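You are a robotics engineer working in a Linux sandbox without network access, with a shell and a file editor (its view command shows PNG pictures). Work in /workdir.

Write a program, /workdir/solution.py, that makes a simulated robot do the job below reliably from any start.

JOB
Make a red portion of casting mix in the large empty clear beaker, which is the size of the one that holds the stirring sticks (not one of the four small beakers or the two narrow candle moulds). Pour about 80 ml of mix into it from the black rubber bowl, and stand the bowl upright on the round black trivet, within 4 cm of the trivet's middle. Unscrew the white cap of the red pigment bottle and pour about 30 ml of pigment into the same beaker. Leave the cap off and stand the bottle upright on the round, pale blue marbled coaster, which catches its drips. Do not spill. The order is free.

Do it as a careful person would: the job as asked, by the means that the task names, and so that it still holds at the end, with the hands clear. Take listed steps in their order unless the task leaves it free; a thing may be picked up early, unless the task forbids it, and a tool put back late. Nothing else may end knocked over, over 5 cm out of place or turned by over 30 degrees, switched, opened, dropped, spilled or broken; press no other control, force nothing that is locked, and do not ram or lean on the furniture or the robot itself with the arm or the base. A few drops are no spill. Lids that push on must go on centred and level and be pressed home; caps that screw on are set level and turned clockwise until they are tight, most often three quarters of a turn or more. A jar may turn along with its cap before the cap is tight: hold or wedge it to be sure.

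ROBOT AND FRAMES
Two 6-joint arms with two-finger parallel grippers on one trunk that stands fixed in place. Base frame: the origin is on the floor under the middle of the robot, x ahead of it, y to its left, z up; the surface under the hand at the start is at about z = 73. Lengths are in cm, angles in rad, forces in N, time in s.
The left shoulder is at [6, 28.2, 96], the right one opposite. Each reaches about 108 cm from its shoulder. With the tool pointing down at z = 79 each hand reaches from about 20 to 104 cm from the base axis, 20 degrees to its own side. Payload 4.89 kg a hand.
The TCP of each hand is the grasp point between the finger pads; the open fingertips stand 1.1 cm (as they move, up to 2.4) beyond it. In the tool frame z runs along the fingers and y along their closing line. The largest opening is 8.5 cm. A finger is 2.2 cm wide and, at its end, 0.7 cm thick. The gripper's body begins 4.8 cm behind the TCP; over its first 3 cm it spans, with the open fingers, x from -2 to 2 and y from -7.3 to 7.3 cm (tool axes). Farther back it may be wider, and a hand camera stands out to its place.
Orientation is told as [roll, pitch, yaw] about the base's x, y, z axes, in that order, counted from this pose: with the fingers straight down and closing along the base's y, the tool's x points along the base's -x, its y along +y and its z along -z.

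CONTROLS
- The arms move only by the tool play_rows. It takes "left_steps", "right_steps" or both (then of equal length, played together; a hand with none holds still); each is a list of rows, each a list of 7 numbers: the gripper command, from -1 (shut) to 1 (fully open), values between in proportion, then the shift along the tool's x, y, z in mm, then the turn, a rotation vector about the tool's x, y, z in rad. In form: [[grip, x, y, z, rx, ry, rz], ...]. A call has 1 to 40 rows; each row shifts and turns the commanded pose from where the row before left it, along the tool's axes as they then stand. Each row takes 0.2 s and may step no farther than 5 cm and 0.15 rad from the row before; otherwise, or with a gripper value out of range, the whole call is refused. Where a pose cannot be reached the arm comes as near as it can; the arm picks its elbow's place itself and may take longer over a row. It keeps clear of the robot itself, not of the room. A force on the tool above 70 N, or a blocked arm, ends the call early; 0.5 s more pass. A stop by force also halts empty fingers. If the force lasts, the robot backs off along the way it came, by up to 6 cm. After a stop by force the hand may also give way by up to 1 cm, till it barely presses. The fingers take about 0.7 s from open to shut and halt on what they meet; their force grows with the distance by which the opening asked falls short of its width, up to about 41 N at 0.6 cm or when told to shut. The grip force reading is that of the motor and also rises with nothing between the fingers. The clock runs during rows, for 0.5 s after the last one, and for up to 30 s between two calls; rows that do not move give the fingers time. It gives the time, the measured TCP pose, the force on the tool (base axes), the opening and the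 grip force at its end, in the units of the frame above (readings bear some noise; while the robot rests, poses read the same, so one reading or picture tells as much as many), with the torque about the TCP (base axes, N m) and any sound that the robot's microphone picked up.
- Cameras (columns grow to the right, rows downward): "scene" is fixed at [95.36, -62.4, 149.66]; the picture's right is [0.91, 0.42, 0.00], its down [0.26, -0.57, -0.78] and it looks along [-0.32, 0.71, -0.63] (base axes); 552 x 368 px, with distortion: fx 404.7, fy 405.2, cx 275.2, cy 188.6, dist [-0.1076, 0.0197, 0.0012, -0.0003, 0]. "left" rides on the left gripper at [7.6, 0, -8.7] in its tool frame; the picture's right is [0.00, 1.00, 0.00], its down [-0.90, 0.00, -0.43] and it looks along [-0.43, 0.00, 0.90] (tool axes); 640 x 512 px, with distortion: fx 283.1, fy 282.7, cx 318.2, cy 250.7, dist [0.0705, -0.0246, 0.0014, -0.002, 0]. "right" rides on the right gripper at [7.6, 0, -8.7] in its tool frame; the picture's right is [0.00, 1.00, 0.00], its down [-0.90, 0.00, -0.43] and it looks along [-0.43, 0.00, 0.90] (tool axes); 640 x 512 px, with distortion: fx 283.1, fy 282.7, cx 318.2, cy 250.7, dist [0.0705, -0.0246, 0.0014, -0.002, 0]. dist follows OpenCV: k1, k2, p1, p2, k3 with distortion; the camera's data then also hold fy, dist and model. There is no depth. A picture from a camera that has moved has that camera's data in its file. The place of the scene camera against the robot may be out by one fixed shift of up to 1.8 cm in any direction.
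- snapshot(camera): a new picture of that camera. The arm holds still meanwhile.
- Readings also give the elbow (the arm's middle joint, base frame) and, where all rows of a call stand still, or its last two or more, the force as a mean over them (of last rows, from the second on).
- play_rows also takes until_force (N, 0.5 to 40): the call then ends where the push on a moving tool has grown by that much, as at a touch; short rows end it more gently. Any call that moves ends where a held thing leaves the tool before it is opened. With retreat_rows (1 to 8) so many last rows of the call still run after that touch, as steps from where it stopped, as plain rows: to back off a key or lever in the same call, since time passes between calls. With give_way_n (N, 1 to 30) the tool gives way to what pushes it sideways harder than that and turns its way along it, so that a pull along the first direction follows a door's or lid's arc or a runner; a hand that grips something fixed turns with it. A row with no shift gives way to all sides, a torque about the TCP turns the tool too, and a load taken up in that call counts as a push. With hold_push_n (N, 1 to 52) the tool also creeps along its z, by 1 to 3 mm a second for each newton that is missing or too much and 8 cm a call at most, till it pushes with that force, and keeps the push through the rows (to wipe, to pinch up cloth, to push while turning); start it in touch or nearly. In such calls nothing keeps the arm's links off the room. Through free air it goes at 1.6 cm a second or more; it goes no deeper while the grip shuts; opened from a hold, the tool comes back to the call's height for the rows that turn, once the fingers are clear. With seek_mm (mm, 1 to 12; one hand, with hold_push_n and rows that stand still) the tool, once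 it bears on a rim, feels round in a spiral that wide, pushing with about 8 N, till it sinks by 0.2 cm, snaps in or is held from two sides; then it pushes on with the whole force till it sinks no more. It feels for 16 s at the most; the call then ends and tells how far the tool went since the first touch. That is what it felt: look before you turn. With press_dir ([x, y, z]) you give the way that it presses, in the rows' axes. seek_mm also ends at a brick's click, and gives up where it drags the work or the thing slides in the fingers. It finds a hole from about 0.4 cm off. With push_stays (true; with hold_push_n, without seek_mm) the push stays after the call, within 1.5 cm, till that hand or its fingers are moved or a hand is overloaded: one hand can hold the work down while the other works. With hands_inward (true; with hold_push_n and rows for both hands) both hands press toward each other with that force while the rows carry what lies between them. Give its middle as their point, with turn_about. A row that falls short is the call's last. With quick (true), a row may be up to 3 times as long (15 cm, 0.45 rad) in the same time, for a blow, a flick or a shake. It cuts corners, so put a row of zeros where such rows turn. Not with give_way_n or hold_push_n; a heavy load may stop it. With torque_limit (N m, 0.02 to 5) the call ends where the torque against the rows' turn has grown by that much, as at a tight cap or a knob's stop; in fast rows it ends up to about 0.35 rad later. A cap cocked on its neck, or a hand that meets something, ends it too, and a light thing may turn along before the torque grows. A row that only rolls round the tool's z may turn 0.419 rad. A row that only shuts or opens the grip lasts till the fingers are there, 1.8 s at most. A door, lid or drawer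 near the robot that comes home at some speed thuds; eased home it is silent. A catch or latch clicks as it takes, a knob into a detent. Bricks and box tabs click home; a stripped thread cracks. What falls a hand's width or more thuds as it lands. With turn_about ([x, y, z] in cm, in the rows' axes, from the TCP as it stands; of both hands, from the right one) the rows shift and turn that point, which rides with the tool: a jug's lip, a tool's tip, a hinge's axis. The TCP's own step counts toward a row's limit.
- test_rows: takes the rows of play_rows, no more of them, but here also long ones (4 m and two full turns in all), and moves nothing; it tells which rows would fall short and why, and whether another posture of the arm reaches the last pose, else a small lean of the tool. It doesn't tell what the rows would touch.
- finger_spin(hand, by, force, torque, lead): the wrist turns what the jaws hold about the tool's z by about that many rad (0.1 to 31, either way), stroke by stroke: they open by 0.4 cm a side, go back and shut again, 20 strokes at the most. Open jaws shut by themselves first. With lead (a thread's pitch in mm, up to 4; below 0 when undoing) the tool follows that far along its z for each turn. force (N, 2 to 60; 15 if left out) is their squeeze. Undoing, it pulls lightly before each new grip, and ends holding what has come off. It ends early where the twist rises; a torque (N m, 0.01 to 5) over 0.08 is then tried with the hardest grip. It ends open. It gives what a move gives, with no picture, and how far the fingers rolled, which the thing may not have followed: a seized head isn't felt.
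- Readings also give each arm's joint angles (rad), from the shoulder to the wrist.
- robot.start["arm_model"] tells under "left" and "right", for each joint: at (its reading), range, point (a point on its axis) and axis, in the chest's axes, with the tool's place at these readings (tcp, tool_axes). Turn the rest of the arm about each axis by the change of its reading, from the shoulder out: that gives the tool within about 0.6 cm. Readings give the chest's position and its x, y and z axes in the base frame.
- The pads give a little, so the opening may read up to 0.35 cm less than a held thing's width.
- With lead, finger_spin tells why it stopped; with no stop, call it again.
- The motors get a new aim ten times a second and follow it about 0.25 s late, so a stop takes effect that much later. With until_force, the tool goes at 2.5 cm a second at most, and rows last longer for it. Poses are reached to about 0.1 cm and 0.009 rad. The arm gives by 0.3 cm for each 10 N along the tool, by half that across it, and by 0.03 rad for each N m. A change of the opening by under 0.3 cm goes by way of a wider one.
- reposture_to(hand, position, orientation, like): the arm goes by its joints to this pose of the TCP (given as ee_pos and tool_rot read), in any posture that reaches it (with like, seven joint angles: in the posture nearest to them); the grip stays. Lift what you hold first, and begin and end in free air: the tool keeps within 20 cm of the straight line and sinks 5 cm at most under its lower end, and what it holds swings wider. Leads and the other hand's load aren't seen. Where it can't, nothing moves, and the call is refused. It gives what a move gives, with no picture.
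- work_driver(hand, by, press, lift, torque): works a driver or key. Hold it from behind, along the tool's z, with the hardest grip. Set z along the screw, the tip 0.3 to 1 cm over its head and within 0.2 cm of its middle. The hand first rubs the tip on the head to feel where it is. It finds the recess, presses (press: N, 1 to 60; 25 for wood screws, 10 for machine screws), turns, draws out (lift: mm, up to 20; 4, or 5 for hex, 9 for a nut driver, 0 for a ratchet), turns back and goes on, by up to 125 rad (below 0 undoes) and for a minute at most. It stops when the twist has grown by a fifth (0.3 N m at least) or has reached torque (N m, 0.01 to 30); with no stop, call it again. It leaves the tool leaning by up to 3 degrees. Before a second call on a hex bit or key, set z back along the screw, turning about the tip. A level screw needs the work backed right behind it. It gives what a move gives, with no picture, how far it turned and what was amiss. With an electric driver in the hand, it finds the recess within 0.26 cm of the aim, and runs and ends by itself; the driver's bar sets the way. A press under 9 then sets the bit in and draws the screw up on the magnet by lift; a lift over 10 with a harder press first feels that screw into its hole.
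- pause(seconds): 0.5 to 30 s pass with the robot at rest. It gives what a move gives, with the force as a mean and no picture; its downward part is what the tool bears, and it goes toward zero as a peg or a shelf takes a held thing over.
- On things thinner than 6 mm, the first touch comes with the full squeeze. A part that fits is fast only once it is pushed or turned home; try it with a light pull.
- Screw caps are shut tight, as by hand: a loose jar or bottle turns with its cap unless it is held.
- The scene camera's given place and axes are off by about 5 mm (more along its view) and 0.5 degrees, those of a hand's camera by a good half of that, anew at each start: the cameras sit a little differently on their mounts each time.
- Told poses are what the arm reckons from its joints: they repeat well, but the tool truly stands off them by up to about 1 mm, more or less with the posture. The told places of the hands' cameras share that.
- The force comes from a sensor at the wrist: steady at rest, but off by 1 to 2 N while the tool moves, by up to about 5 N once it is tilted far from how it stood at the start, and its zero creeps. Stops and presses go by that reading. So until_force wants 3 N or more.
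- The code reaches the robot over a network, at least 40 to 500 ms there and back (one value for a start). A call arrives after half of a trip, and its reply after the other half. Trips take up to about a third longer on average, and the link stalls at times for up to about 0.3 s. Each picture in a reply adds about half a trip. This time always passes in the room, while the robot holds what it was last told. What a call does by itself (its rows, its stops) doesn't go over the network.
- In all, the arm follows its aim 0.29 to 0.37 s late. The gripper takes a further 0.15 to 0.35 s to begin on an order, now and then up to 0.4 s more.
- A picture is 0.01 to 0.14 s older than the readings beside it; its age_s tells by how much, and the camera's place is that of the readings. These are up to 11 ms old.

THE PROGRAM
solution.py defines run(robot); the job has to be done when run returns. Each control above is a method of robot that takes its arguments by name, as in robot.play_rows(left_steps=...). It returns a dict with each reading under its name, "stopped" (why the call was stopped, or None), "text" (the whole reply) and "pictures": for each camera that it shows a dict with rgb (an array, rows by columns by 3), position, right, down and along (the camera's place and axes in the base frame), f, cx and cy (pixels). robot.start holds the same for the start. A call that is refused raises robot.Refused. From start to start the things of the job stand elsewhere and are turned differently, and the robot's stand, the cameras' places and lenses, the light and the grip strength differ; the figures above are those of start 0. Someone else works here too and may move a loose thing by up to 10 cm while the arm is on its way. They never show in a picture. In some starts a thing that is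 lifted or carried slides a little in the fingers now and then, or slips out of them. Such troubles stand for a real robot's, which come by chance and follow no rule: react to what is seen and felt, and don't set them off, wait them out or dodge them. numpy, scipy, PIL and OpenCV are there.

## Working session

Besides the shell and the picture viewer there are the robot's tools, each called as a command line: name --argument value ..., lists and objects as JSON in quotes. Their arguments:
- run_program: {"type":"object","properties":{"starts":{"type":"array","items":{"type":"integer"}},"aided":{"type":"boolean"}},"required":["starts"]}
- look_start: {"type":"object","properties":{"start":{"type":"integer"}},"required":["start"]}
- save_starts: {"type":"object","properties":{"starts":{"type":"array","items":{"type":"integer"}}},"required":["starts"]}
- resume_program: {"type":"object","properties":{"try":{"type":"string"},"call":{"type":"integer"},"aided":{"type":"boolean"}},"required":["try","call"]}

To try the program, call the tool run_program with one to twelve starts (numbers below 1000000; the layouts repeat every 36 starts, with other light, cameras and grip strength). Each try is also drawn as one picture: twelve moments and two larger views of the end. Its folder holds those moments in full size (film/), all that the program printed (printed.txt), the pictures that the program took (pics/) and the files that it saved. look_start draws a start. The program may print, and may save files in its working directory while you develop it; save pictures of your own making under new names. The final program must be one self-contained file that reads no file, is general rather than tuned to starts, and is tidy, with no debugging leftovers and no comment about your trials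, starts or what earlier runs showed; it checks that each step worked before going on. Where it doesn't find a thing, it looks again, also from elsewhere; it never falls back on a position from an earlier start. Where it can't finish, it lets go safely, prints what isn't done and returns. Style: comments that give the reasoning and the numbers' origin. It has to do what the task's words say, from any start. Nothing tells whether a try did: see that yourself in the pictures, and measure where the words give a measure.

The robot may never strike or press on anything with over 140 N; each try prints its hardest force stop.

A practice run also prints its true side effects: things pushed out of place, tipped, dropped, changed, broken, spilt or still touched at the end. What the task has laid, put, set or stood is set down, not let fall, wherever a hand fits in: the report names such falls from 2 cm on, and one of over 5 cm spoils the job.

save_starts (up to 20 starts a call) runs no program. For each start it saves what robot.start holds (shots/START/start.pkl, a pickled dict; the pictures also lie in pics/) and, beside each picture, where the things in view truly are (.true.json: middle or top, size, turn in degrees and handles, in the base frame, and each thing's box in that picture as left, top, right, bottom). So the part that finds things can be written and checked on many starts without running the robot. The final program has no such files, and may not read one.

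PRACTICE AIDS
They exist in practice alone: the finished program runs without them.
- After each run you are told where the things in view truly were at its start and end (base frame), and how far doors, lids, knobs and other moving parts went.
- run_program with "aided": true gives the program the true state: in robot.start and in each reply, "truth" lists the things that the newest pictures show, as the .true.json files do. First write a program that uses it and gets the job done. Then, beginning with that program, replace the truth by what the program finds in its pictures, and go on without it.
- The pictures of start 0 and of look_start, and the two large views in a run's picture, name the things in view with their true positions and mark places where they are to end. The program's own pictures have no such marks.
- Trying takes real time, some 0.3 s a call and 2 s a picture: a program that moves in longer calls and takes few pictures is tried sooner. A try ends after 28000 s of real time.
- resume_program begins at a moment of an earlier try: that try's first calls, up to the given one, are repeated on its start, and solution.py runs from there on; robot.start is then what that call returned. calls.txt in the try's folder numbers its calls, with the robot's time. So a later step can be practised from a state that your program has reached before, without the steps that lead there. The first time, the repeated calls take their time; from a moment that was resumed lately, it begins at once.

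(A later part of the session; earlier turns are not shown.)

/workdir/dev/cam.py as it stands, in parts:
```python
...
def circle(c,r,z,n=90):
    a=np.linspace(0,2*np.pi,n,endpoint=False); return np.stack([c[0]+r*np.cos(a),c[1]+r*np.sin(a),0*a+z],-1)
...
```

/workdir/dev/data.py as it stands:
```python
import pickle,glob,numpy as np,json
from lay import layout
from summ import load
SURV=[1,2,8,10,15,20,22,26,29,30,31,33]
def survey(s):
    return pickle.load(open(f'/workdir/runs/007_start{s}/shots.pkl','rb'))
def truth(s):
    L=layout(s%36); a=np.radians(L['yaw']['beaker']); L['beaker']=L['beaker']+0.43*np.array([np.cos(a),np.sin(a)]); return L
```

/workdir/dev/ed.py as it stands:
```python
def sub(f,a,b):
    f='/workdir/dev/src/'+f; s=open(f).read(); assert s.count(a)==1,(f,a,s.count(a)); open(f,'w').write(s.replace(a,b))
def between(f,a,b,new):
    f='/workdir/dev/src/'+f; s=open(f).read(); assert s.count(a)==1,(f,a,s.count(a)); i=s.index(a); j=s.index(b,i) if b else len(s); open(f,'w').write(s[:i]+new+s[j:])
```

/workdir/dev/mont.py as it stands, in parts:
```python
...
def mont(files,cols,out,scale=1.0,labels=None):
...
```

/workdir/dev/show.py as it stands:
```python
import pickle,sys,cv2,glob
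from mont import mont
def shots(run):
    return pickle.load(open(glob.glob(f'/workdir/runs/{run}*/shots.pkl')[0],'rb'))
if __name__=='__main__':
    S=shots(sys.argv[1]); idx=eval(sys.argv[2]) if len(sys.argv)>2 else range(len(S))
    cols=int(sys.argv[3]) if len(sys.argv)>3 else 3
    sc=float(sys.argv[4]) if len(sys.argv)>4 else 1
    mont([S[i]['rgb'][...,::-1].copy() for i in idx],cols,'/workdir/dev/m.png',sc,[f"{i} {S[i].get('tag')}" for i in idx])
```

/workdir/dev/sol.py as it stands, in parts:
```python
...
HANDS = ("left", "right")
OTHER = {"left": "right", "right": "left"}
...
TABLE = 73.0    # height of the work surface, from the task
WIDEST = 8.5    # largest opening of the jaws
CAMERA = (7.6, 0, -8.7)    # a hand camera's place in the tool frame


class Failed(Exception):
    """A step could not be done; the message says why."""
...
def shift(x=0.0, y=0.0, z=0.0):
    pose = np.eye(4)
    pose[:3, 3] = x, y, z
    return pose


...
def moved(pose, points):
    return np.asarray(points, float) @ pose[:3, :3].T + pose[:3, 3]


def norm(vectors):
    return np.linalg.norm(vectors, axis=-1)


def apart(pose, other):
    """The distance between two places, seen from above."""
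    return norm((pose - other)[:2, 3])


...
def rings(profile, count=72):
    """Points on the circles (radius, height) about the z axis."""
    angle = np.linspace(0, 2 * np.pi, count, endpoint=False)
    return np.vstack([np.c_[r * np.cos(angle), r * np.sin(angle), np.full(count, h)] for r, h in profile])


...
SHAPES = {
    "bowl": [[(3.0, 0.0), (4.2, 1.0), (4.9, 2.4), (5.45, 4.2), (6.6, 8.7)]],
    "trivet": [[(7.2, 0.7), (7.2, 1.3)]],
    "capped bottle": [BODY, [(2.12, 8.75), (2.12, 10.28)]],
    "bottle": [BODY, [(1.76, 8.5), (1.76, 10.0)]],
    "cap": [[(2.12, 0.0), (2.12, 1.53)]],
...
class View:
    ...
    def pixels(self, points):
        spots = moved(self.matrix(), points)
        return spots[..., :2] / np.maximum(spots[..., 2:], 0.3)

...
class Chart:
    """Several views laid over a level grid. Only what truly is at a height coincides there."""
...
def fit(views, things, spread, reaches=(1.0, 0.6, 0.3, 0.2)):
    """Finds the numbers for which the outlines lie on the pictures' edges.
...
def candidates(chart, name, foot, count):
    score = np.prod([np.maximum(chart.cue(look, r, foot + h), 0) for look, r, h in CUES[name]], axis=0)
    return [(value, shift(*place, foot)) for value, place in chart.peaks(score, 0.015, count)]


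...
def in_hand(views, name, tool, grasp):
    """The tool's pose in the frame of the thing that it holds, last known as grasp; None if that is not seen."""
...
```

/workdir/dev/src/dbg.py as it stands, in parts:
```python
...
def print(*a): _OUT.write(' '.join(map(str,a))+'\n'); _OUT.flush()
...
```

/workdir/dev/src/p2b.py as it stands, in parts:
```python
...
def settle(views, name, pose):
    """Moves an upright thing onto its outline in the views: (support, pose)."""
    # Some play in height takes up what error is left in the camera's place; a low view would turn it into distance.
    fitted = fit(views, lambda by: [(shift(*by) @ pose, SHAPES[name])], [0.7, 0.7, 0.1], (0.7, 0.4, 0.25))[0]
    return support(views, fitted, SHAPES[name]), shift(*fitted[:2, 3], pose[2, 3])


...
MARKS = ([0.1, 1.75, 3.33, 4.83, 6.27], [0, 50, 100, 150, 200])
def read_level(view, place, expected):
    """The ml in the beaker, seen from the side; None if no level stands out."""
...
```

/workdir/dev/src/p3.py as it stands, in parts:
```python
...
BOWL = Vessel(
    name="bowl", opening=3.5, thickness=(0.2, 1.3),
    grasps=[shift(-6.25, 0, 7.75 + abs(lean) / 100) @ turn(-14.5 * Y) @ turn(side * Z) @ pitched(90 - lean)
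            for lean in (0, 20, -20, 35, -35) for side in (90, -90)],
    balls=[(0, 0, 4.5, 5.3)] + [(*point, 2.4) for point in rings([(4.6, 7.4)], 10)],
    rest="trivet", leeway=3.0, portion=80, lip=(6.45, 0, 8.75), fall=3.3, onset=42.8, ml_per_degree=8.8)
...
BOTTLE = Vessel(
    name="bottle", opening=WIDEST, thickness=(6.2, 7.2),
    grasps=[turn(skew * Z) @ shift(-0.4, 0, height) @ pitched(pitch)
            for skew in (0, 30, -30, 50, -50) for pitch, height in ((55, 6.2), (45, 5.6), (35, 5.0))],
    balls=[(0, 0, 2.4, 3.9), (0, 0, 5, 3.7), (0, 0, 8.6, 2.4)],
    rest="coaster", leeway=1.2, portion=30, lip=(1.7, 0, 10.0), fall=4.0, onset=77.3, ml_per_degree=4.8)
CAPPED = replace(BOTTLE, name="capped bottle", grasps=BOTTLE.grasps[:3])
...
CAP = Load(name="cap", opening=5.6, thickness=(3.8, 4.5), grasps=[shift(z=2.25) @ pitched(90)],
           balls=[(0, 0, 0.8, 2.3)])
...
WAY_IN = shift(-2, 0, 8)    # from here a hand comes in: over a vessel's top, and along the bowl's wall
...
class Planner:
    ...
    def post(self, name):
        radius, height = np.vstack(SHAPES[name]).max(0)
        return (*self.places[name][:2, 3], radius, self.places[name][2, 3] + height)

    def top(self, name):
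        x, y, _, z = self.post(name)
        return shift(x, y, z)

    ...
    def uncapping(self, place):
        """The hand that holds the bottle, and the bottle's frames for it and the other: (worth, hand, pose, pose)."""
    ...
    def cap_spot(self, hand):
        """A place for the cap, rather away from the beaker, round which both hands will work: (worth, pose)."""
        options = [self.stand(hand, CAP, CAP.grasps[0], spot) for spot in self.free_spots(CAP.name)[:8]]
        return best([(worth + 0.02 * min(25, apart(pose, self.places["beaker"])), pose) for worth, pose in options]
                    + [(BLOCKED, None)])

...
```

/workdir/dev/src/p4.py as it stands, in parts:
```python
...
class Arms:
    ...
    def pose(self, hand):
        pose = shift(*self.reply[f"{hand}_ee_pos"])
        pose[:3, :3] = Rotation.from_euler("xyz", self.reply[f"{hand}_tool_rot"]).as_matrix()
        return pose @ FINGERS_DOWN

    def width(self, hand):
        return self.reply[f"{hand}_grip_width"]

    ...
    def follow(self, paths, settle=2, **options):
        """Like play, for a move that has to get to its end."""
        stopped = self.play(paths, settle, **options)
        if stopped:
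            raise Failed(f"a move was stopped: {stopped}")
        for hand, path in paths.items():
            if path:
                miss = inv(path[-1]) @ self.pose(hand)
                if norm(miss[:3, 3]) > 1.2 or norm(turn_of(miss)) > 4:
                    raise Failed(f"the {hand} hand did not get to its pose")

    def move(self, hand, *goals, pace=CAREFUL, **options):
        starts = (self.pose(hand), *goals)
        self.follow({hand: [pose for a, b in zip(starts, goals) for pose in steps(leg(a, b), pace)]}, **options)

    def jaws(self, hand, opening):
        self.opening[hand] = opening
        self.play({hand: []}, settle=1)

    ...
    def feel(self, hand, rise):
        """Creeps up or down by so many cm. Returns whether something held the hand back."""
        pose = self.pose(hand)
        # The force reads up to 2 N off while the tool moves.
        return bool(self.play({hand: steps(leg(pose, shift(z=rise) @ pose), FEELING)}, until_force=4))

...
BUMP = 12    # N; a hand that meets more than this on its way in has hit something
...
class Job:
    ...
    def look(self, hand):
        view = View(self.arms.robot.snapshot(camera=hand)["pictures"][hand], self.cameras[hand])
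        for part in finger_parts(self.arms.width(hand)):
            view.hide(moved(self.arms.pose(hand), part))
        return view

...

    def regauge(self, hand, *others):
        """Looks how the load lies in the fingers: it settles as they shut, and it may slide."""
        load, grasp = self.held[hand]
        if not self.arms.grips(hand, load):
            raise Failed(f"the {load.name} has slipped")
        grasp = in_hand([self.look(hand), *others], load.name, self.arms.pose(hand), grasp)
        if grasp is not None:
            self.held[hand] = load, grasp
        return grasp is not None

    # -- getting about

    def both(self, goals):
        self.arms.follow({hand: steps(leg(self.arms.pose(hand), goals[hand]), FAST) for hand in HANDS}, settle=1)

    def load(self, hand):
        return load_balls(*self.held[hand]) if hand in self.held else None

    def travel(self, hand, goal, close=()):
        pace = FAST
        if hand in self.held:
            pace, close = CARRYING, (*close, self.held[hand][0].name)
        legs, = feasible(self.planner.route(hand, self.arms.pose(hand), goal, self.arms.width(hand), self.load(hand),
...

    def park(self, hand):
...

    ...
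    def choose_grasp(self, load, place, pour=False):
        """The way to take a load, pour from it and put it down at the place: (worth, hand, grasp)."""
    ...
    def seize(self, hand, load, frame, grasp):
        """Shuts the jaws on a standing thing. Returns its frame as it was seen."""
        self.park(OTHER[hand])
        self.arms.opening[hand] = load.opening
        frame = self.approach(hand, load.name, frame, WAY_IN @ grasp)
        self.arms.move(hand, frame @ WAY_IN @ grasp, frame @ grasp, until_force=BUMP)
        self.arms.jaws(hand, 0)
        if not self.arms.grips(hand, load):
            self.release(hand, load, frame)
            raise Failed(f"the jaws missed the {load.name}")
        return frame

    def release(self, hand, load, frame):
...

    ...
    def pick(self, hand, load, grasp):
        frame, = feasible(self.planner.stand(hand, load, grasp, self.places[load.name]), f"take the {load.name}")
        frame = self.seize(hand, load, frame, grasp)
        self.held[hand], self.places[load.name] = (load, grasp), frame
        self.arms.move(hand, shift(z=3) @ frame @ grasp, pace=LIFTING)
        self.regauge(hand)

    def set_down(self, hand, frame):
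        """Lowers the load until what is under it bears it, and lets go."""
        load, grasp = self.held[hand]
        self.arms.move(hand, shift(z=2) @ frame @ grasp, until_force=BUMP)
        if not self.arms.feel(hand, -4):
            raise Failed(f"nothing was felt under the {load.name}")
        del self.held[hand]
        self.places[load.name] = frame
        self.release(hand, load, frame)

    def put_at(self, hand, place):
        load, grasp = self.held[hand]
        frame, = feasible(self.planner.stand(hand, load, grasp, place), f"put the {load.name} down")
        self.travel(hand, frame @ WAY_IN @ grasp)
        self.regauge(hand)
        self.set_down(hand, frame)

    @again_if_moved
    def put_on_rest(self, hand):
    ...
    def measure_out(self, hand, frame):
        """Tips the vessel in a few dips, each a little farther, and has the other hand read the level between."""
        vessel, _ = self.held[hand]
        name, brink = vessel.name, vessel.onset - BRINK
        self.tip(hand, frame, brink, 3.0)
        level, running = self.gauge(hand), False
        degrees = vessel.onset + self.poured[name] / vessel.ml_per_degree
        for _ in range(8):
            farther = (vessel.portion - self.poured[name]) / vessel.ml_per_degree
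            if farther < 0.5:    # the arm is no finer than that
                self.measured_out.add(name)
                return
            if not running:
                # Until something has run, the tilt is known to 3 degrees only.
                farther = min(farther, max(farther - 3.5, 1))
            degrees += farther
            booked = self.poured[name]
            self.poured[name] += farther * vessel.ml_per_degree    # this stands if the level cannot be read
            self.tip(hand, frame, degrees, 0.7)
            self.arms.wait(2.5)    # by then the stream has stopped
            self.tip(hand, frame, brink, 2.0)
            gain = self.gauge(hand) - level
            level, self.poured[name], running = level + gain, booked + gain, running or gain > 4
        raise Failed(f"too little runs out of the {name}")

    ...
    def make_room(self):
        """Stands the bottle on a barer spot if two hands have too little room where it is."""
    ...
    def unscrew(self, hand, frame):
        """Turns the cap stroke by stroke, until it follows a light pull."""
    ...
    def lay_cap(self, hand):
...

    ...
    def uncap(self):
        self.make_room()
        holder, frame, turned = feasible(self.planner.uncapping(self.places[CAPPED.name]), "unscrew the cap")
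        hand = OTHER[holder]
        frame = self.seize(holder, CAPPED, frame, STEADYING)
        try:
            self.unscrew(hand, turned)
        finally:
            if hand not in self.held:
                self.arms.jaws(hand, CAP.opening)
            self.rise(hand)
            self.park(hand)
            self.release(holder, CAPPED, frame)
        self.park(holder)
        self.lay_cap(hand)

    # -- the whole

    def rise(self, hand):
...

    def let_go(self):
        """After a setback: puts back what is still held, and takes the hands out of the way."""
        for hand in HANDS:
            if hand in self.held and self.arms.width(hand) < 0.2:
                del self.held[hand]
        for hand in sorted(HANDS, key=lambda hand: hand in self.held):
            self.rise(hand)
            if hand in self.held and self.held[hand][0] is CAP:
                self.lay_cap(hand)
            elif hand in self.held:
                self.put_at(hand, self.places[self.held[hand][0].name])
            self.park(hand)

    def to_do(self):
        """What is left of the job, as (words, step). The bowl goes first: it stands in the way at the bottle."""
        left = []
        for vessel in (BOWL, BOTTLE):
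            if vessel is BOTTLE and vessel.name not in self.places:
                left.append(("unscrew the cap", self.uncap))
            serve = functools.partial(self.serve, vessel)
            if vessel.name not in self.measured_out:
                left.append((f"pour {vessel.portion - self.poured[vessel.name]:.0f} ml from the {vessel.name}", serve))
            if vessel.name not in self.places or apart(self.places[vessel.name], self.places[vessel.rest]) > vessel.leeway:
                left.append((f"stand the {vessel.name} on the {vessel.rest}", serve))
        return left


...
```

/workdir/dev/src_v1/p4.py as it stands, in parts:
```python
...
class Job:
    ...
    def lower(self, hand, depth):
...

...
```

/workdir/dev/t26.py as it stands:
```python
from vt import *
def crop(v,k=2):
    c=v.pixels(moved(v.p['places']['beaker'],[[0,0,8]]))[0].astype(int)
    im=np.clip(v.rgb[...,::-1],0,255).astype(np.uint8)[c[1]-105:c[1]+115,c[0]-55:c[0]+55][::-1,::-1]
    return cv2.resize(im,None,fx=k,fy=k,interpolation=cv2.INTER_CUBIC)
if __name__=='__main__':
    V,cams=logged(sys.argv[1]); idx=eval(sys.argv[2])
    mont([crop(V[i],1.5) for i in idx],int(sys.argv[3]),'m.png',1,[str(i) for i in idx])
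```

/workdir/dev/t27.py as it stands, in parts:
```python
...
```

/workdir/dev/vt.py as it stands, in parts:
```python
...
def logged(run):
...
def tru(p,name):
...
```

```bash
cd /workdir/dev; sed -i 's/confirm pic(\\d+) (\.\*) (/confirm pic(\\d+) ([a-z ]*) (/' rep.py; cat > t28.py <<'E'
from vt import *
def readings(r):
    V,cams=logged(r)
    return [(i,v) for i,v in enumerate(V) if v.p['tag'].endswith('/gauge')]
def bpose(v):
    place=v.p['places']['beaker']; place=settle([v],'beaker',place)[1]
    return place,fit([v], lambda by: [(shift(*by) @ place, SHAPES["beaker"])], [0.15, 0.15, 0.2], (0.5, 0.3, 0.15))[0]
def pic(v,P,ml,k=3.2):
    c=v.pixels(moved(P,[[0,0,3]]))[0].astype(int); lo=c-[48,48]
    im=v.rgb[lo[1]:lo[1]+96,lo[0]:lo[0]+96,::-1]; a,b=np.percentile(im,[1,99]); im=np.clip((im-a)/(b-a)*255,0,255).astype(np.uint8)
    im=cv2.resize(im,None,fx=k,fy=k,interpolation=cv2.INTER_CUBIC)
    for m,col in ((0,(255,0,0)),(ml or 0,(0,255,0))):
        h=np.interp(m,MARKS[1],MARKS[0])
        for u in (v.pixels(moved(P,rings([(3+.055*h,h)],24)))-lo+.5)*k-.5: cv2.circle(im,(int(round(u[0])),int(round(u[1]))),1,col,-1)
    return im[::-1,::-1].copy()
if __name__=='__main__':
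    ims=[];lab=[]
    for r in sys.argv[1:]:
        txt=r
        for i,v in readings(r)[2:]:
            place,P=bpose(v); ml=read_level(v,place,sum(v.p['poured'].values()))
            txt+=' | %d %s %.0f'%(i,np.r_[P[:2,3]-(tru(v.p,'beaker') if v.p['truth'] else place[:2,3]),P[2,3]-TABLE].round(2),ml or -1)
            ims.append(pic(v,P,ml)); lab.append('%s:%d %.0f'%(r[9:],i,ml or -1))
        print(txt)
    mont(ims,6,'m.png',1,lab)
E
python3 t27.py 012_start41 012_start43 012_start49 012_start65 012_start66 | sed 's/\[[^]]*\]//g'; python3 t28.py 012_start41 012_start43 012_start49
```

```text
012_start41 | 12 bowl 1.5/1  | 15 bowl 0.4/1  | 17 bowl 34.8/34  | 19 bowl 35.2/34  | 21 bowl 35.2/34  | 37 capp 0.9/0  | 54 bott 0.6/1  | 57 bott 0.8/2  | 59 bott 67.6/68  | 61 bott 68.6/69  | 63 bott 69.1/70 
012_start43 | 12 bowl 1.5/1  | 15 bowl 0.2/1  | 17 bowl 34.7/34  | 19 bowl 35.2/34  | 21 bowl 34.9/34  | 37 capp 0.5/1  | 54 bott 0.6/0  | 57 bott 0.5/1  | 59 bott 68.8/68  | 61 bott 69.1/68  | 63 bott 69.4/68 
012_start49 | 12 bowl 1.0/1  | 15 bowl 0.4/1  | 17 bowl 34.5/34  | 19 bowl 34.4/34  | 21 bowl 34.8/35  | 37 capp 0.2/0  | 54 bott 0.9/0  | 57 bott 0.3/1  | 59 bott 69.2/68  | 61 bott 68.9/68  | 63 bott 68.2/69 
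012_start65 | 12 bowl 0.9/2  | 15 bowl 0.0/1  | 17 bowl 35.0/34  | 19 bowl 34.8/34  | 21 bowl 35.1/34  | 37 capp 0.4/0  | 54 bott 0.8/0  | 57 bott 3.4/1  | 59 bott 68.2/66  | 61 bott 68.7/67  | 63 bott 69.1/68 
012_start66 | 12 bowl 1.3/0  | 15 bowl 0.7/1  | 17 bowl 35.2/34  | 19 bowl 35.3/34  | 21 bowl 34.8/34  | 50 bott 0.8/0  | 53 bott 0.7/1  | 55 bott 69.3/68  | 57 bott 69.5/68  | 59 bott 69.2/67 
012_start41 | 20 [-0.    0.04 -0.08] 79 | 58 [-0.04 -0.13 -0.  ] 75 | 60 [-0.04 -0.15 -0.01] 98 | 62 [-0.04 -0.13 -0.02] 107
012_start43 | 20 [-0.5  -0.18  0.03] 80 | 58 [0.03 0.04 0.05] 72 | 60 [0.   0.03 0.04] 83 | 62 [-0.    0.03  0.04] 104
012_start49 | 20 [ 0.18 -0.04 -0.06] 82 | 58 [ 0.05 -0.21 -0.03] 78 | 60 [ 0.08 -0.14 -0.12] 101 | 62 [ 0.07 -0.18 -0.07] 108Traceback (most recent call last):
  File "/workdir/dev/t27.py", line 18, in <module>
    mont(ims,min(11,len(ims)),'m.png',1,lab)
    ~~~~^^^^^^^^^^^^^^^^^^^^^^^^^^^^^^^^^^^^
  File "/workdir/dev/mont.py", line 5, in mont
    h=max(i.shape[0] for i in ims); w=max(i.shape[1] for i in ims)
ValueError: max() iterable argument is empty
```

View /workdir/dev/m.png

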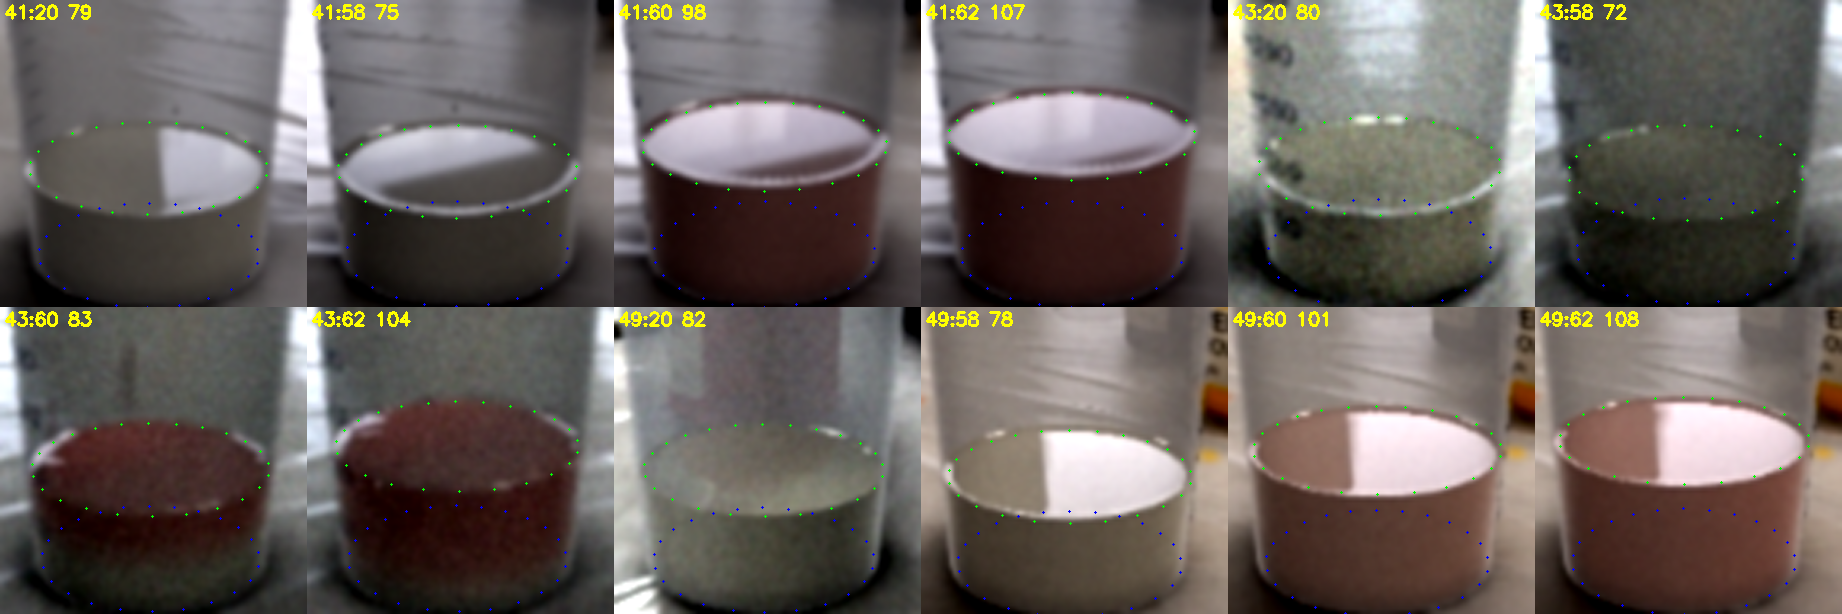

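```bash
cd /workdir/dev; python3 - <<'E'
from ed import *
sub('p3.py','onset=77.3','onset=77.0')
sub('p3.py','thickness=(0.2, 1.3)','thickness=(EMPTY, 1.3)')
sub('p1.py','WIDEST = 8.5    # largest opening of the jaws\n','WIDEST = 8.5    # largest opening of the jaws\nEMPTY = 0.12    # jaws that shut farther hold nothing; on the bowl\'s wall they read 0.3 to 0.5\n')
sub('p4.py','''known to 3 degrees only.
                farther = min(farther, max(farther - 3.5, 1))''','''known to 3 degrees only.
                farther = min(farther, max(farther - 4, 1.5))''')
between('p4.py','    def regauge(self','    # -- getting about','''    def regauge(self, hand, *others):
        """Looks how the load lies in the fingers, where it settles and may slide. Returns whether it was seen."""
        load, grasp = self.held[hand]
        grasp = in_hand([self.look(hand), *others], load.name, self.arms.pose(hand), grasp)
        if grasp is not None:
            self.held[hand] = load, grasp
        elif self.arms.width(hand) < EMPTY:
            del self.held[hand]
            raise Failed(f"the {load.name} has slipped out of the fingers")
        return grasp is not None

''')
sub('p4.py','''            self.release(hand, load, frame)
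            raise Failed''','''            raise Failed''')
between('p4.py','    def set_down(self','        del self.held[hand]\n        self.places[load.name] = frame','''    def set_down(self, hand, frame, gauged):
        """Lowers the load until what is under it bears it, and lets go. If it was not gauged, it may hang lower."""
        (load, grasp), height = self.held[hand], 2 if gauged else 6
        self.arms.move(hand, shift(z=height) @ frame @ grasp, until_force=BUMP)
        if not self.arms.feel(hand, -height - 2):
            raise Failed(f"nothing was felt under the {load.name}")
''')
sub('p4.py','''        self.travel(hand, frame @ WAY_IN @ grasp)
        self.regauge(hand)
        self.set_down(hand, frame)
''','''        self.travel(hand, frame @ WAY_IN @ grasp)
        self.set_down(hand, frame, self.regauge(hand))
''')
sub('p4.py','''        self.regauge(hand)
        self.set_down(hand, frame)
''','''        self.set_down(hand, frame, self.regauge(hand))
''')
sub('p4.py','''        self.set_down(hand, frame)
        self.park(hand)
''','''        self.set_down(hand, frame, True)
''')
between('p4.py','''        try:
            self.unscrew(hand, turned)''','        self.lay_cap(hand)\n\n    # -- the whole','''        self.unscrew(hand, turned)
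        self.rise(hand)
        self.park(hand)
        self.release(holder, CAPPED, frame)
        self.park(holder)
''')
between('p4.py','    def let_go(self','    def to_do(','''    def clear_away(self):
        """Takes both hands out of the way, the upper one first. What a setback has left in them is put back."""
        for hand in sorted(HANDS, key=lambda hand: (hand in self.held, -self.arms.pose(hand)[2, 3])):
            if hand not in self.held and self.arms.opening[hand] == 0:
                self.arms.jaws(hand, min(WIDEST, self.arms.width(hand) + 2))
            self.rise(hand)
            if hand in self.held and self.arms.width(hand) < EMPTY:
                self.regauge(hand)
            if hand in self.held and self.held[hand][0] is CAP:
                self.lay_cap(hand)
            elif hand in self.held:
                self.put_at(hand, self.places[self.held[hand][0].name])
            self.park(hand)

''')
s=open('src/p4.py').read().replace('let_go','clear_away'); open('src/p4.py','w').write(s)
E
./build.sh; cat > mc.py <<'E'
import time,sys
exec(open('/workdir/dev/sol.py').read())
from data import truth
CL=[(-9,0,7,3),(6,-16.2,6.5,14),(-10.2,31.1,3.5,10.3),(-9.7,41.1,3.5,10.3),(-12.2,50.4,3.2,7.5),(-2.3,49.4,3.2,7.5),(-11.1,58.4,3.2,7.5),(-1.7,57.9,3.2,7.5),(-7.7,-33.9,6,14.5),(-.7,-46.4,3.4,10),(-11,-45,3.4,10),(23,56.5,13,20)]
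class R: start={}
def world(s,rng=None):
    T=truth(s); J=Job(R); P=J.planner
    P.clutter=[(*(T['bowl']+T['sgn']*np.array(c[:2])),c[2],TABLE+c[3]) for c in CL]
    for n in ('bowl','beaker','trivet','capped bottle','coaster'): P.places[n]=shift(*T[n.split()[-1]],TABLE+2.9*(n=='bowl'))
    P.places['scale']=shift(*T['bowl'],TABLE); what=''
    if rng:
        n=rng.choice(['beaker','beaker','trivet','capped bottle','coaster'])
        posts=np.array(P.clutter+[P.post(k) for k in P.places if k!=n])
        for _ in range(200):
            a=rng.uniform(0,7); q=P.places[n][:2,3]+rng.uniform(5,10)*np.array([np.cos(a),np.sin(a)])
            if (norm(posts[:,:2]-q)-posts[:,2]-P.post(n)[2]).min()>1.5 and 24<q[0]<110: P.places[n]=shift(*q,TABLE); what=f'{n} {q.round()}'; break
    return J,what
def plan(J):
    P=J.planner; out=[J.choose_grasp(BOWL,P.top('trivet'),True)[0]]
    P.places['bowl']=P.top('trivet')
    J.pick=lambda *a: None; J.put_at=lambda h,spot: P.places.update({'capped bottle':spot})
    J.make_room(); w,h,_,_=P.uncapping(P.places['capped bottle']); out.append(w)
    P.places['bottle']=P.places.pop('capped bottle'); w,p=P.cap_spot(OTHER[h or 'left']); out.append(w); P.places['cap']=p
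    out.append(J.choose_grasp(BOTTLE,P.top('coaster'),True)[0]); return np.round(out,1)
if __name__=='__main__':
    for k in range(int(sys.argv[1]),int(sys.argv[2])):
        J,what=world(k%36,np.random.default_rng(k) if k>=36 else None); t=time.time(); o=plan(J)
        if o.min()<0.5: print(k,k%36,what,o,round(time.time()-t),flush=True)
E
export OMP_NUM_THREADS=1 OPENBLAS_NUM_THREADS=1; (timeout 560 python3 mc.py 0 100 > mc1.txt 2>&1 &  timeout 560 python3 mc.py 100 200 > mc2.txt 2>&1; wait); cat mc1.txt mc2.txt
```

```text
52 16 coaster [109.  -5.] [  4.3   4.1   3.7 -10.1] 1
56 20 beaker [103.  -6.] [-5.7  3.   4.7 -0.4] 3
124 16 coaster [110. -16.] [ 4.3  4.1  3.7 -2.6] 1
132 24 coaster [108.  -2.] [  4.3   4.1   4.4 -10.1] 2
169 25 coaster [105. -17.] [4.3 2.9 4.6 0.3] 1
```

```bash
cd /workdir/dev; cat > t29.py <<'E'
from vt import *
for r in sys.argv[1:]:
    V,cams=logged(r); S=[v for v in V if 'survey' in v.p['tag']]; txt=r
    for k in range(0,len(S),10):
        vs=S[k:k+10]; ch=Chart(vs,(12,-75),(122,75),0.3); last=V[-1].p['places']['beaker']
        rated=[(sc,*settle(vs,'beaker',p)) for sc,p in candidates(ch,'beaker',TABLE,5)]
        t=[(a,b) for a,b,p in rated if apart(p,last)<1.5] or [(0,0)]; f=max([(a*b**3,a,b) for a,b,p in rated if apart(p,last)>1.5]+[(0,0,0)])
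        txt+=' | %.3f/%.2f f %.3f/%.2f'%(*t[0],*f[1:])
    print(txt,flush=True)
E
export OMP_NUM_THREADS=1; python3 t29.py 012_start41 012_start43 012_start49 012_start51 & python3 t29.py 012_start54 012_start57 012_start65 012_start66; wait
cat > exp/f1.py <<'E'
# fault injection for practice: wrong beliefs stand in for moved things, opened jaws for slips
import random
_done=set(); _ap=Job.approach; _sv=Job.survey; _pk=Job.pick
def _survey(self):
    _sv(self); rng=random.Random(int(self.places['trivet'][0,3]*1000)+len(_done))
    stage='a' if 'bowl' not in self.measured_out else 'b' if 'bottle' not in self.places else 'c'
    n=sum(k[0]==stage for k in _done); _done.add((stage,n))
    names={('a',0):['bowl'],('a',1):['beaker','trivet'],('b',0):['capped bottle'],('c',0):['bottle'],('c',1):['beaker','coaster']}.get((stage,n),[])
    for name in names:
        posts=np.array(self.planner.clutter+[self.planner.post(k) for k in self.places if k not in(name,'scale')]); posts=posts[posts[:,3]>77]
        for _ in range(99):
            a=rng.uniform(0,7); d=rng.choice([2.5,6,9.5,9.5])*np.array([np.cos(a),np.sin(a)]); q=self.places[name][:2,3]+d
            if (norm(posts[:,:2]-q)-posts[:,2]-self.planner.post(name)[2]).min()>2 and 28<q[0]<100:
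                self.places[name]=shift(*d)@self.places[name]; print('FAKE',name,d.round(1)); break
Job.survey=_survey
def _pick(self,hand,load,grasp):
    if ('s',load.name) in _done or load is CAPPED: return _pk(self,hand,load,grasp)
    _done.add(('s',load.name)); _pk(self,hand,load,grasp)
    if load is BOWL:
        self.arms.move(hand,shift(z=-2)@self.arms.pose(hand)); self.arms.jaws(hand,2); self.arms.move(hand,shift(z=4)@self.arms.pose(hand)); self.arms.jaws(hand,0)
    raise Failed('FAKE slip or stop')
Job.pick=_pick
E
cat sol.py exp/f1.py src/dbg.py > ../solution.py
```

```text
012_start41 | 0.147/0.53 f 0.078/0.28 | 0.113/0.61 f 0.082/0.30 | 0.141/0.64 f 0.078/0.32 | 0.131/0.51 f 0.078/0.31
012_start54 | 0.142/0.49 f 0.075/0.31 | 0.096/0.52 f 0.075/0.28 | 0.088/0.54 f 0.074/0.31 | 0.076/0.48 f 0.076/0.30
012_start43 | 0.117/0.46 f 0.041/0.28 | 0.096/0.57 f 0.038/0.32 | 0.091/0.57 f 0.058/0.26 | 0.083/0.49 f 0.043/0.33
012_start57 | 0.132/0.58 f 0.078/0.27 | 0.102/0.63 f 0.079/0.29 | 0.087/0.62 f 0.081/0.27 | 0.097/0.58 f 0.084/0.29
012_start65 | 0.090/0.60 f 0.031/0.38 | 0.078/0.68 f 0.031/0.28 | 0.073/0.68 f 0.034/0.45 | 0.089/0.66 f 0.050/0.20
012_start49 | 0.120/0.45 f 0.074/0.27 | 0.075/0.44 f 0.036/0.29 | 0.083/0.46 f 0.044/0.28 | 0.092/0.39 f 0.037/0.33
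012_start51 | 0.092/0.57 f 0.036/0.38 | 0.077/0.60 f 0.037/0.34 | 0.087/0.59 f 0.042/0.32 | 0.068/0.54 f 0.037/0.43
012_start66 | 0.111/0.49 f 0.059/0.24 | 0.084/0.51 f 0.041/0.27 | 0.085/0.52 f 0.045/0.29 | 0.070/0.40 f 0.044/0.27
```

run_program --starts '[73,80,89,92,98,105]' --aided true

```text
start 73: the program ran to its end; ended at 635 s after 331 calls; force stops 0; side effects: none; picture: runs/013_start73/film.png
truly, at the start (base frame, cm): rubber mixing bowl middle [92.2, -9.6, 80.3], turned -88.0 degrees; large beaker middle [55.8, 6.1, 77.9], turned -106.0 degrees; trivet top [61.4, -44.5, 74.4], turned -121.0 degrees; pigment bottle middle [75.1, 10.8, 78.0], turned -139.0 degrees; blue marbled coaster middle [101.4, 14.0, 73.5], turned 8.0 degrees; red pigment cap middle [75.1, 10.8, 82.5], turned -139.0 degrees; blue pigment cap middle [82.5, 31.5, 82.5], turned -95.0 degrees; yellow pigment cap middle [82.0, 21.5, 82.5], turned -80.0 degrees
truly, at the end (base frame, cm): rubber mixing bowl middle [61.3, -44.5, 78.8], turned -147.0 degrees; large beaker middle [55.8, 6.1, 77.9], turned -106.0 degrees; trivet top [61.4, -44.5, 74.4], turned -121.0 degrees; pigment bottle middle [101.5, 14.0, 79.0], turned 105.0 degrees; blue marbled coaster middle [101.4, 14.0, 73.5], turned 8.0 degrees; trivet middle [61.4, -44.5, 73.7], turned -121.0 degrees; red pigment cap middle [58.1, -24.0, 73.8], turned 31.0 degrees; dial middle [64.0, 78.0, 77.8], turned to 0.0 degrees (shut 0.0, open 355.0)
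truly, parts that move: dial turns from 0 (shut) to 355 (open) degrees: 0 at the start, 0 to 0 on the way, 0 at the end; power button slides from 0 (shut) to 1 (open) mm: -0 at the start, -0 to -0 on the way, -0 at the end; tare button slides from 0 (shut) to 1 (open) mm: -0 at the start, -0 to -0 on the way, -0 at the end; timer button slides from 0 (shut) to 1 (open) mm: -0 at the start, -0 to -0 on the way, -0 at the end; unit button slides from 0 (shut) to 1 (open) mm: -0 at the start, -0 to -0 on the way, -0 at the end

start 80: the program ran to its end; ended at 835 s after 355 calls; force stops 0; side effects: none; picture: runs/013_start80/film.png
truly, at the start (base frame, cm): rubber mixing bowl middle [87.2, -4.6, 80.3], turned -88.0 degrees; large beaker middle [63.9, 6.9, 77.9], turned -58.0 degrees; trivet top [63.2, -25.7, 74.4], turned -1.0 degrees; pigment bottle middle [67.6, 17.4, 78.0], turned 92.0 degrees; blue marbled coaster middle [101.9, 23.5, 73.5], turned -113.0 degrees; red pigment cap middle [67.6, 17.4, 82.5], turned 92.0 degrees; blue pigment cap middle [77.5, 36.5, 82.5], turned -95.0 degrees; yellow pigment cap middle [77.0, 26.5, 82.5], turned -80.0 degrees; trivet middle [63.2, -25.7, 73.7], turned -1.0 degrees; pigment bottle middle [77.5, 36.5, 78.0], turned -95.0 degrees; pigment bottle middle [77.0, 26.5, 78.0], turned -80.0 degrees; power button middle [76.8, -9.4, 74.8], slid to -0.0 (shut 0.0, open 0.1); small beaker middle [75.0, 45.8, 76.7], turned -80.0 degrees; tare button middle [78.4, -9.7, 75.1], slid to -0.0 (shut 0.0, open 0.1); timer button middle [76.5, -0.6, 74.8], slid to -0.0 (shut 0.0, open 0.1); stirring stick middle [77.8, -36.2, 80.4], turned -143.0 degrees
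truly, at the end (base frame, cm): rubber mixing bowl middle [63.1, -25.5, 78.8], turned -130.0 degrees; large beaker middle [63.9, 6.9, 77.9], turned -58.0 degrees; pigment bottle middle [102.0, 23.3, 79.0], turned 43.0 degrees; blue marbled coaster middle [101.9, 23.5, 73.5], turned -113.0 degrees; stirring stick middle [76.8, -38.9, 80.4], turned -81.0 degrees; pillar candle mould middle [75.0, -49.0, 78.0], turned -90.0 degrees; stirring stick middle [77.4, -40.3, 80.4], turned -50.0 degrees; blue pigment cap middle [77.5, 36.5, 82.5], turned -95.0 degrees; stirring stick middle [76.9, -37.5, 80.4], turned -111.0 degrees; small beaker middle [75.0, 45.8, 76.7], turned -80.0 degrees; stirring stick middle [78.5, -41.1, 80.4], turned -21.0 degrees; tabbed wick middle [71.6, -62.7, 74.0], turned 91.0 degrees; small beaker middle [76.1, 53.8, 76.7], turned -105.0 degrees; stirring stick middle [77.8, -36.2, 80.4], turned -143.0 degrees; stirring stick middle [79.9, -41.2, 80.4], turned 8.0 degrees; trivet middle [63.2, -25.7, 73.7], turned -1.0 degrees
truly, parts that move: power button slides from 0 (shut) to 1 (open) mm: -0 at the start, -0 to -0 on the way, -0 at the end; tare button slides from 0 (shut) to 1 (open) mm: -0 at the start, -0 to -0 on the way, -0 at the end; timer button slides from 0 (shut) to 1 (open) mm: -0 at the start, -0 to -0 on the way, -0 at the end; unit button slides from 0 (shut) to 1 (open) mm: -0 at the start, -0 to -0 on the way, -0 at the end; pail handle turns from 122 (shut) to 0 (open) degrees: 122 at the start, 122 to 122 on the way, 122 at the end

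start 89: the program ran to its end; ended at 845 s after 395 calls; force stops 0; side effects: none; picture: runs/013_start89/film.png
truly, at the start (base frame, cm): rubber mixing bowl middle [57.8, -0.4, 80.3], turned 92.0 degrees; large beaker middle [89.2, -21.9, 77.9], turned 113.0 degrees; trivet top [82.3, 19.4, 74.4], turned -111.0 degrees; pigment bottle middle [62.6, -17.6, 78.0], turned 164.0 degrees; blue marbled coaster middle [33.0, -11.9, 73.5], turned -42.0 degrees; red pigment cap middle [62.6, -17.6, 82.5], turned 164.0 degrees; yellow pigment cap middle [68.0, -31.5, 82.5], turned 100.0 degrees; blue pigment cap middle [67.5, -41.5, 82.5], turned 85.0 degrees; steel measuring jug middle [51.2, 17.2, 79.9], turned 114.0 degrees; pigment bottle middle [68.0, -31.5, 78.0], turned 100.0 degrees; pigment bottle middle [67.5, -41.5, 78.0], turned 85.0 degrees; stirring stick middle [64.5, 30.9, 80.4], turned -22.0 degrees; stirring stick middle [63.3, 31.8, 80.4], turned -52.0 degrees; stirring stick middle [65.9, 30.7, 80.4], turned 7.0 degrees; stirring stick middle [62.8, 33.1, 80.4], turned -81.0 degrees; stirring stick middle [67.2, 31.2, 80.4], turned 37.0 degrees
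truly, at the end (base frame, cm): rubber mixing bowl middle [82.0, 19.1, 78.8], turned 104.0 degrees; large beaker middle [89.2, -21.9, 77.9], turned 113.0 degrees; trivet top [82.3, 19.4, 74.4], turned -111.0 degrees; pigment bottle middle [33.1, -12.1, 79.0], turned 115.0 degrees; blue marbled coaster middle [33.0, -11.9, 73.5], turned -42.0 degrees; red jar lid middle [46.5, 43.0, 81.2], turned 70.0 degrees; yellow jar lid middle [37.0, 46.5, 81.2], turned 65.0 degrees; powder pail middle [35.0, -56.0, 82.5], turned 110.0 degrees; pail handle middle [28.6, -58.3, 84.9], turned to 122.0 degrees (shut 122.0, open 0.0); wax pellet jar middle [46.5, 43.0, 77.3], turned 70.0 degrees; wax pellet jar middle [37.0, 46.5, 77.3], turned 65.0 degrees; pillar candle mould middle [58.5, 46.0, 78.0], turned 90.0 degrees; blue pigment cap middle [67.5, -41.5, 82.5], turned 85.0 degrees; small beaker middle [60.1, -49.8, 76.7], turned 115.0 degrees; small beaker middle [59.5, -58.3, 76.7], turned 90.0 degrees; stirring stick middle [63.8, 35.7, 80.4], turned -142.0 degrees
truly, parts that move: tare button slides from 0 (shut) to 1 (open) mm: -0 at the start, -0 to -0 on the way, -0 at the end; unit button slides from 0 (shut) to 1 (open) mm: -0 at the start, -0 to -0 on the way, -0 at the end; power button slides from 0 (shut) to 1 (open) mm: -0 at the start, -0 to -0 on the way, -0 at the end; timer button slides from 0 (shut) to 1 (open) mm: -0 at the start, -0 to -0 on the way, -0 at the end; pail handle turns from 122 (shut) to 0 (open) degrees: 122 at the start, 122 to 122 on the way, 122 at the end

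start 92: the program ran to its end; ended at 732 s after 357 calls; force stops 0; side effects: none; picture: runs/013_start92/film.png
truly, at the start (base frame, cm): rubber mixing bowl middle [57.8, 9.6, 80.3], turned 92.0 degrees; large beaker middle [92.5, -7.9, 77.9], turned 35.0 degrees; trivet top [92.0, 20.3, 74.4], turned 24.0 degrees; pigment bottle middle [66.3, -4.4, 78.0], turned 108.0 degrees; blue marbled coaster middle [29.6, -15.0, 73.5], turned -121.0 degrees; blue pigment cap middle [67.5, -31.5, 82.5], turned 85.0 degrees; yellow pigment cap middle [68.0, -21.5, 82.5], turned 100.0 degrees; steel measuring jug middle [51.2, 27.3, 79.9], turned 114.0 degrees; pigment bottle middle [67.5, -31.5, 78.0], turned 85.0 degrees; small beaker middle [60.2, -39.8, 76.7], turned 115.0 degrees; small beaker middle [70.1, -40.8, 76.7], turned 100.0 degrees; pigment bottle middle [68.0, -21.5, 78.0], turned 100.0 degrees; stirring stick middle [64.5, 41.0, 80.4], turned -22.0 degrees; stirring stick middle [63.3, 41.8, 80.4], turned -52.0 degrees; stirring stick middle [65.8, 40.7, 80.4], turned 7.0 degrees; stirring stick middle [62.8, 43.1, 80.4], turned -81.0 degrees
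truly, at the end (base frame, cm): rubber mixing bowl middle [91.8, 20.4, 78.8], turned 143.0 degrees; large beaker middle [92.5, -7.9, 77.9], turned 35.0 degrees; trivet top [92.0, 20.3, 74.4], turned 24.0 degrees; pigment bottle middle [29.7, -15.1, 79.0], turned -44.0 degrees; blue marbled coaster middle [29.6, -15.0, 73.5], turned -121.0 degrees; red jar lid middle [46.5, 53.0, 81.2], turned 70.0 degrees; yellow jar lid middle [37.0, 56.5, 81.2], turned 65.0 degrees; pail handle middle [28.6, -48.3, 84.9], turned to 122.0 degrees (shut 122.0, open 0.0); powder pail middle [35.0, -46.0, 82.5], turned 110.0 degrees; orange jar lid middle [47.5, 62.0, 81.2], turned 82.0 degrees; wax pellet jar middle [46.5, 53.0, 77.3], turned 70.0 degrees; green jar lid middle [38.0, 65.5, 81.2], turned 90.0 degrees; wax pellet jar middle [37.0, 56.5, 77.3], turned 65.0 degrees; stirring stick middle [62.9, 44.5, 80.4], turned -110.0 degrees; stirring stick middle [62.8, 43.1, 80.4], turned -81.0 degrees; stirring stick middle [63.8, 45.7, 80.4], turned -142.0 degrees
truly, parts that move: pail handle turns from 122 (shut) to 0 (open) degrees: 122 at the start, 122 to 122 on the way, 122 at the end; tare button slides from 0 (shut) to 1 (open) mm: -0 at the start, -0 to -0 on the way, -0 at the end; power button slides from 0 (shut) to 1 (open) mm: -0 at the start, -0 to -0 on the way, -0 at the end; unit button slides from 0 (shut) to 1 (open) mm: -0 at the start, -0 to -0 on the way, -0 at the end; timer button slides from 0 (shut) to 1 (open) mm: -0 at the start, -0 to -0 on the way, -0 at the end

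start 98: the program ran to its end; ended at 863 s after 398 calls; force stops 0; side effects: none; picture: runs/013_start98/film.png
truly, at the start (base frame, cm): rubber mixing bowl middle [82.2, -4.6, 80.3], turned -88.0 degrees; large beaker middle [40.1, -2.2, 77.9], turned -171.0 degrees; trivet top [47.8, -42.6, 74.4], turned 140.0 degrees; pigment bottle middle [84.4, 22.3, 78.0], turned -130.0 degrees; blue marbled coaster middle [72.6, 13.0, 73.5], turned 152.0 degrees; blue pigment cap middle [72.5, 36.5, 82.5], turned -95.0 degrees; yellow pigment cap middle [72.0, 26.5, 82.5], turned -80.0 degrees; pigment bottle middle [72.5, 36.5, 78.0], turned -95.0 degrees; pigment bottle middle [72.0, 26.5, 78.0], turned -80.0 degrees; small beaker middle [70.0, 45.8, 76.7], turned -80.0 degrees; power button middle [71.8, -9.4, 74.8], slid to -0.0 (shut 0.0, open 0.1); tare button middle [73.4, -9.7, 75.1], slid to -0.0 (shut 0.0, open 0.1); stirring stick middle [72.8, -36.2, 80.4], turned -143.0 degrees; stirring stick middle [71.9, -37.5, 80.4], turned -111.0 degrees; stirring stick middle [74.1, -35.7, 80.4], turned -174.0 degrees; timer button middle [71.5, -0.6, 74.8], slid to -0.0 (shut 0.0, open 0.1)
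truly, at the end (base frame, cm): rubber mixing bowl middle [81.9, -6.1, 80.3], turned -91.0 degrees; large beaker middle [40.1, -2.2, 77.9], turned -171.0 degrees; trivet top [47.8, -42.6, 74.4], turned 140.0 degrees; pigment bottle middle [84.4, 22.3, 78.0], turned -130.0 degrees; blue marbled coaster middle [72.6, 13.0, 73.5], turned 152.0 degrees; trivet middle [47.8, -42.6, 73.7], turned 140.0 degrees; stirring stick middle [71.8, -38.9, 80.4], turned -81.0 degrees; blue pigment cap middle [72.5, 36.5, 82.5], turned -95.0 degrees; stirring stick middle [72.4, -40.3, 80.4], turned -50.0 degrees; pillar candle mould middle [70.0, -49.0, 78.0], turned -90.0 degrees; stirring stick middle [71.9, -37.5, 80.4], turned -111.0 degrees; stirring stick middle [73.5, -41.1, 80.4], turned -21.0 degrees; small beaker middle [70.0, 45.8, 76.7], turned -80.0 degrees; small beaker middle [71.1, 53.8, 76.7], turned -105.0 degrees; stirring stick middle [72.8, -36.2, 80.4], turned -143.0 degrees; stirring stick middle [74.9, -41.2, 80.4], turned 8.0 degrees
truly, parts that move: power button slides from 0 (shut) to 1 (open) mm: -0 at the start, -0 to -0 on the way, -0 at the end; tare button slides from 0 (shut) to 1 (open) mm: -0 at the start, -0 to -0 on the way, -0 at the end; timer button slides from 0 (shut) to 1 (open) mm: -0 at the start, -0 to -0 on the way, -0 at the end; unit button slides from 0 (shut) to 1 (open) mm: -0 at the start, -0 to -0 on the way, -0 at the end; dial turns from 0 (shut) to 355 (open) degrees: 0 at the start, 0 to 0 on the way, 0 at the end

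start 105: the program ran to its end; ended at 788 s after 372 calls; force stops 0; side effects: none; picture: runs/013_start105/film.png
truly, at the start (base frame, cm): rubber mixing bowl middle [67.2, 5.4, 80.3], turned -88.0 degrees; large beaker middle [28.5, 29.9, 77.9], turned -58.0 degrees; trivet top [32.4, -30.7, 74.4], turned -123.0 degrees; pigment bottle middle [57.8, 18.7, 78.0], turned -39.0 degrees; blue marbled coaster middle [89.3, 11.3, 73.5], turned 81.0 degrees; stirring stick middle [59.1, -25.7, 80.4], turned -174.0 degrees; stirring stick middle [57.8, -26.2, 80.4], turned -143.0 degrees; stirring stick middle [60.5, -26.0, 80.4], turned 158.0 degrees; yellow pigment cap middle [57.0, 36.5, 82.5], turned -80.0 degrees; stirring stick middle [56.9, -27.5, 80.4], turned -111.0 degrees; stirring stick middle [61.7, -26.8, 80.4], turned 128.0 degrees; tare button middle [58.4, 0.3, 75.1], slid to -0.0 (shut 0.0, open 0.1); steel measuring jug middle [73.8, -12.3, 79.9], turned -66.0 degrees; power button middle [56.8, 0.6, 74.8], slid to -0.0 (shut 0.0, open 0.1); stirring stick middle [56.8, -28.9, 80.4], turned -81.0 degrees; stirring stick middle [62.2, -28.1, 80.4], turned 99.0 degrees
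truly, at the end (base frame, cm): rubber mixing bowl middle [32.4, -30.6, 78.8], turned -128.0 degrees; large beaker middle [28.5, 29.9, 77.9], turned -58.0 degrees; trivet top [32.4, -30.7, 74.4], turned -123.0 degrees; pigment bottle middle [89.3, 11.3, 79.0], turned -129.0 degrees; blue marbled coaster middle [89.3, 11.3, 73.5], turned 81.0 degrees; blue pigment cap middle [57.5, 46.5, 82.5], turned -95.0 degrees; yellow pigment cap middle [57.0, 36.5, 82.5], turned -80.0 degrees; pigment bottle middle [57.5, 46.5, 78.0], turned -95.0 degrees; small beaker middle [55.0, 55.8, 76.7], turned -80.0 degrees; tabbed wick middle [51.6, -52.7, 74.0], turned 91.0 degrees; pillar candle mould middle [55.0, -39.0, 78.0], turned -90.0 degrees; tabbed wick middle [54.0, -52.9, 74.0], turned 90.0 degrees; tabbed wick middle [52.8, -54.2, 74.0], turned -91.0 degrees; tabbed wick middle [56.4, -53.1, 74.0], turned 91.0 degrees; stirring stick middle [58.5, -31.1, 80.4], turned -21.0 degrees; tabbed wick middle [55.2, -54.0, 74.0], turned -90.0 degrees
truly, parts that move: tare button slides from 0 (shut) to 1 (open) mm: -0 at the start, -0 to -0 on the way, -0 at the end; power button slides from 0 (shut) to 1 (open) mm: -0 at the start, -0 to -0 on the way, -0 at the end; unit button slides from 0 (shut) to 1 (open) mm: -0 at the start, -0 to -0 on the way, -0 at the end; timer button slides from 0 (shut) to 1 (open) mm: -0 at the start, -0 to -0 on the way, -0 at the end
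```

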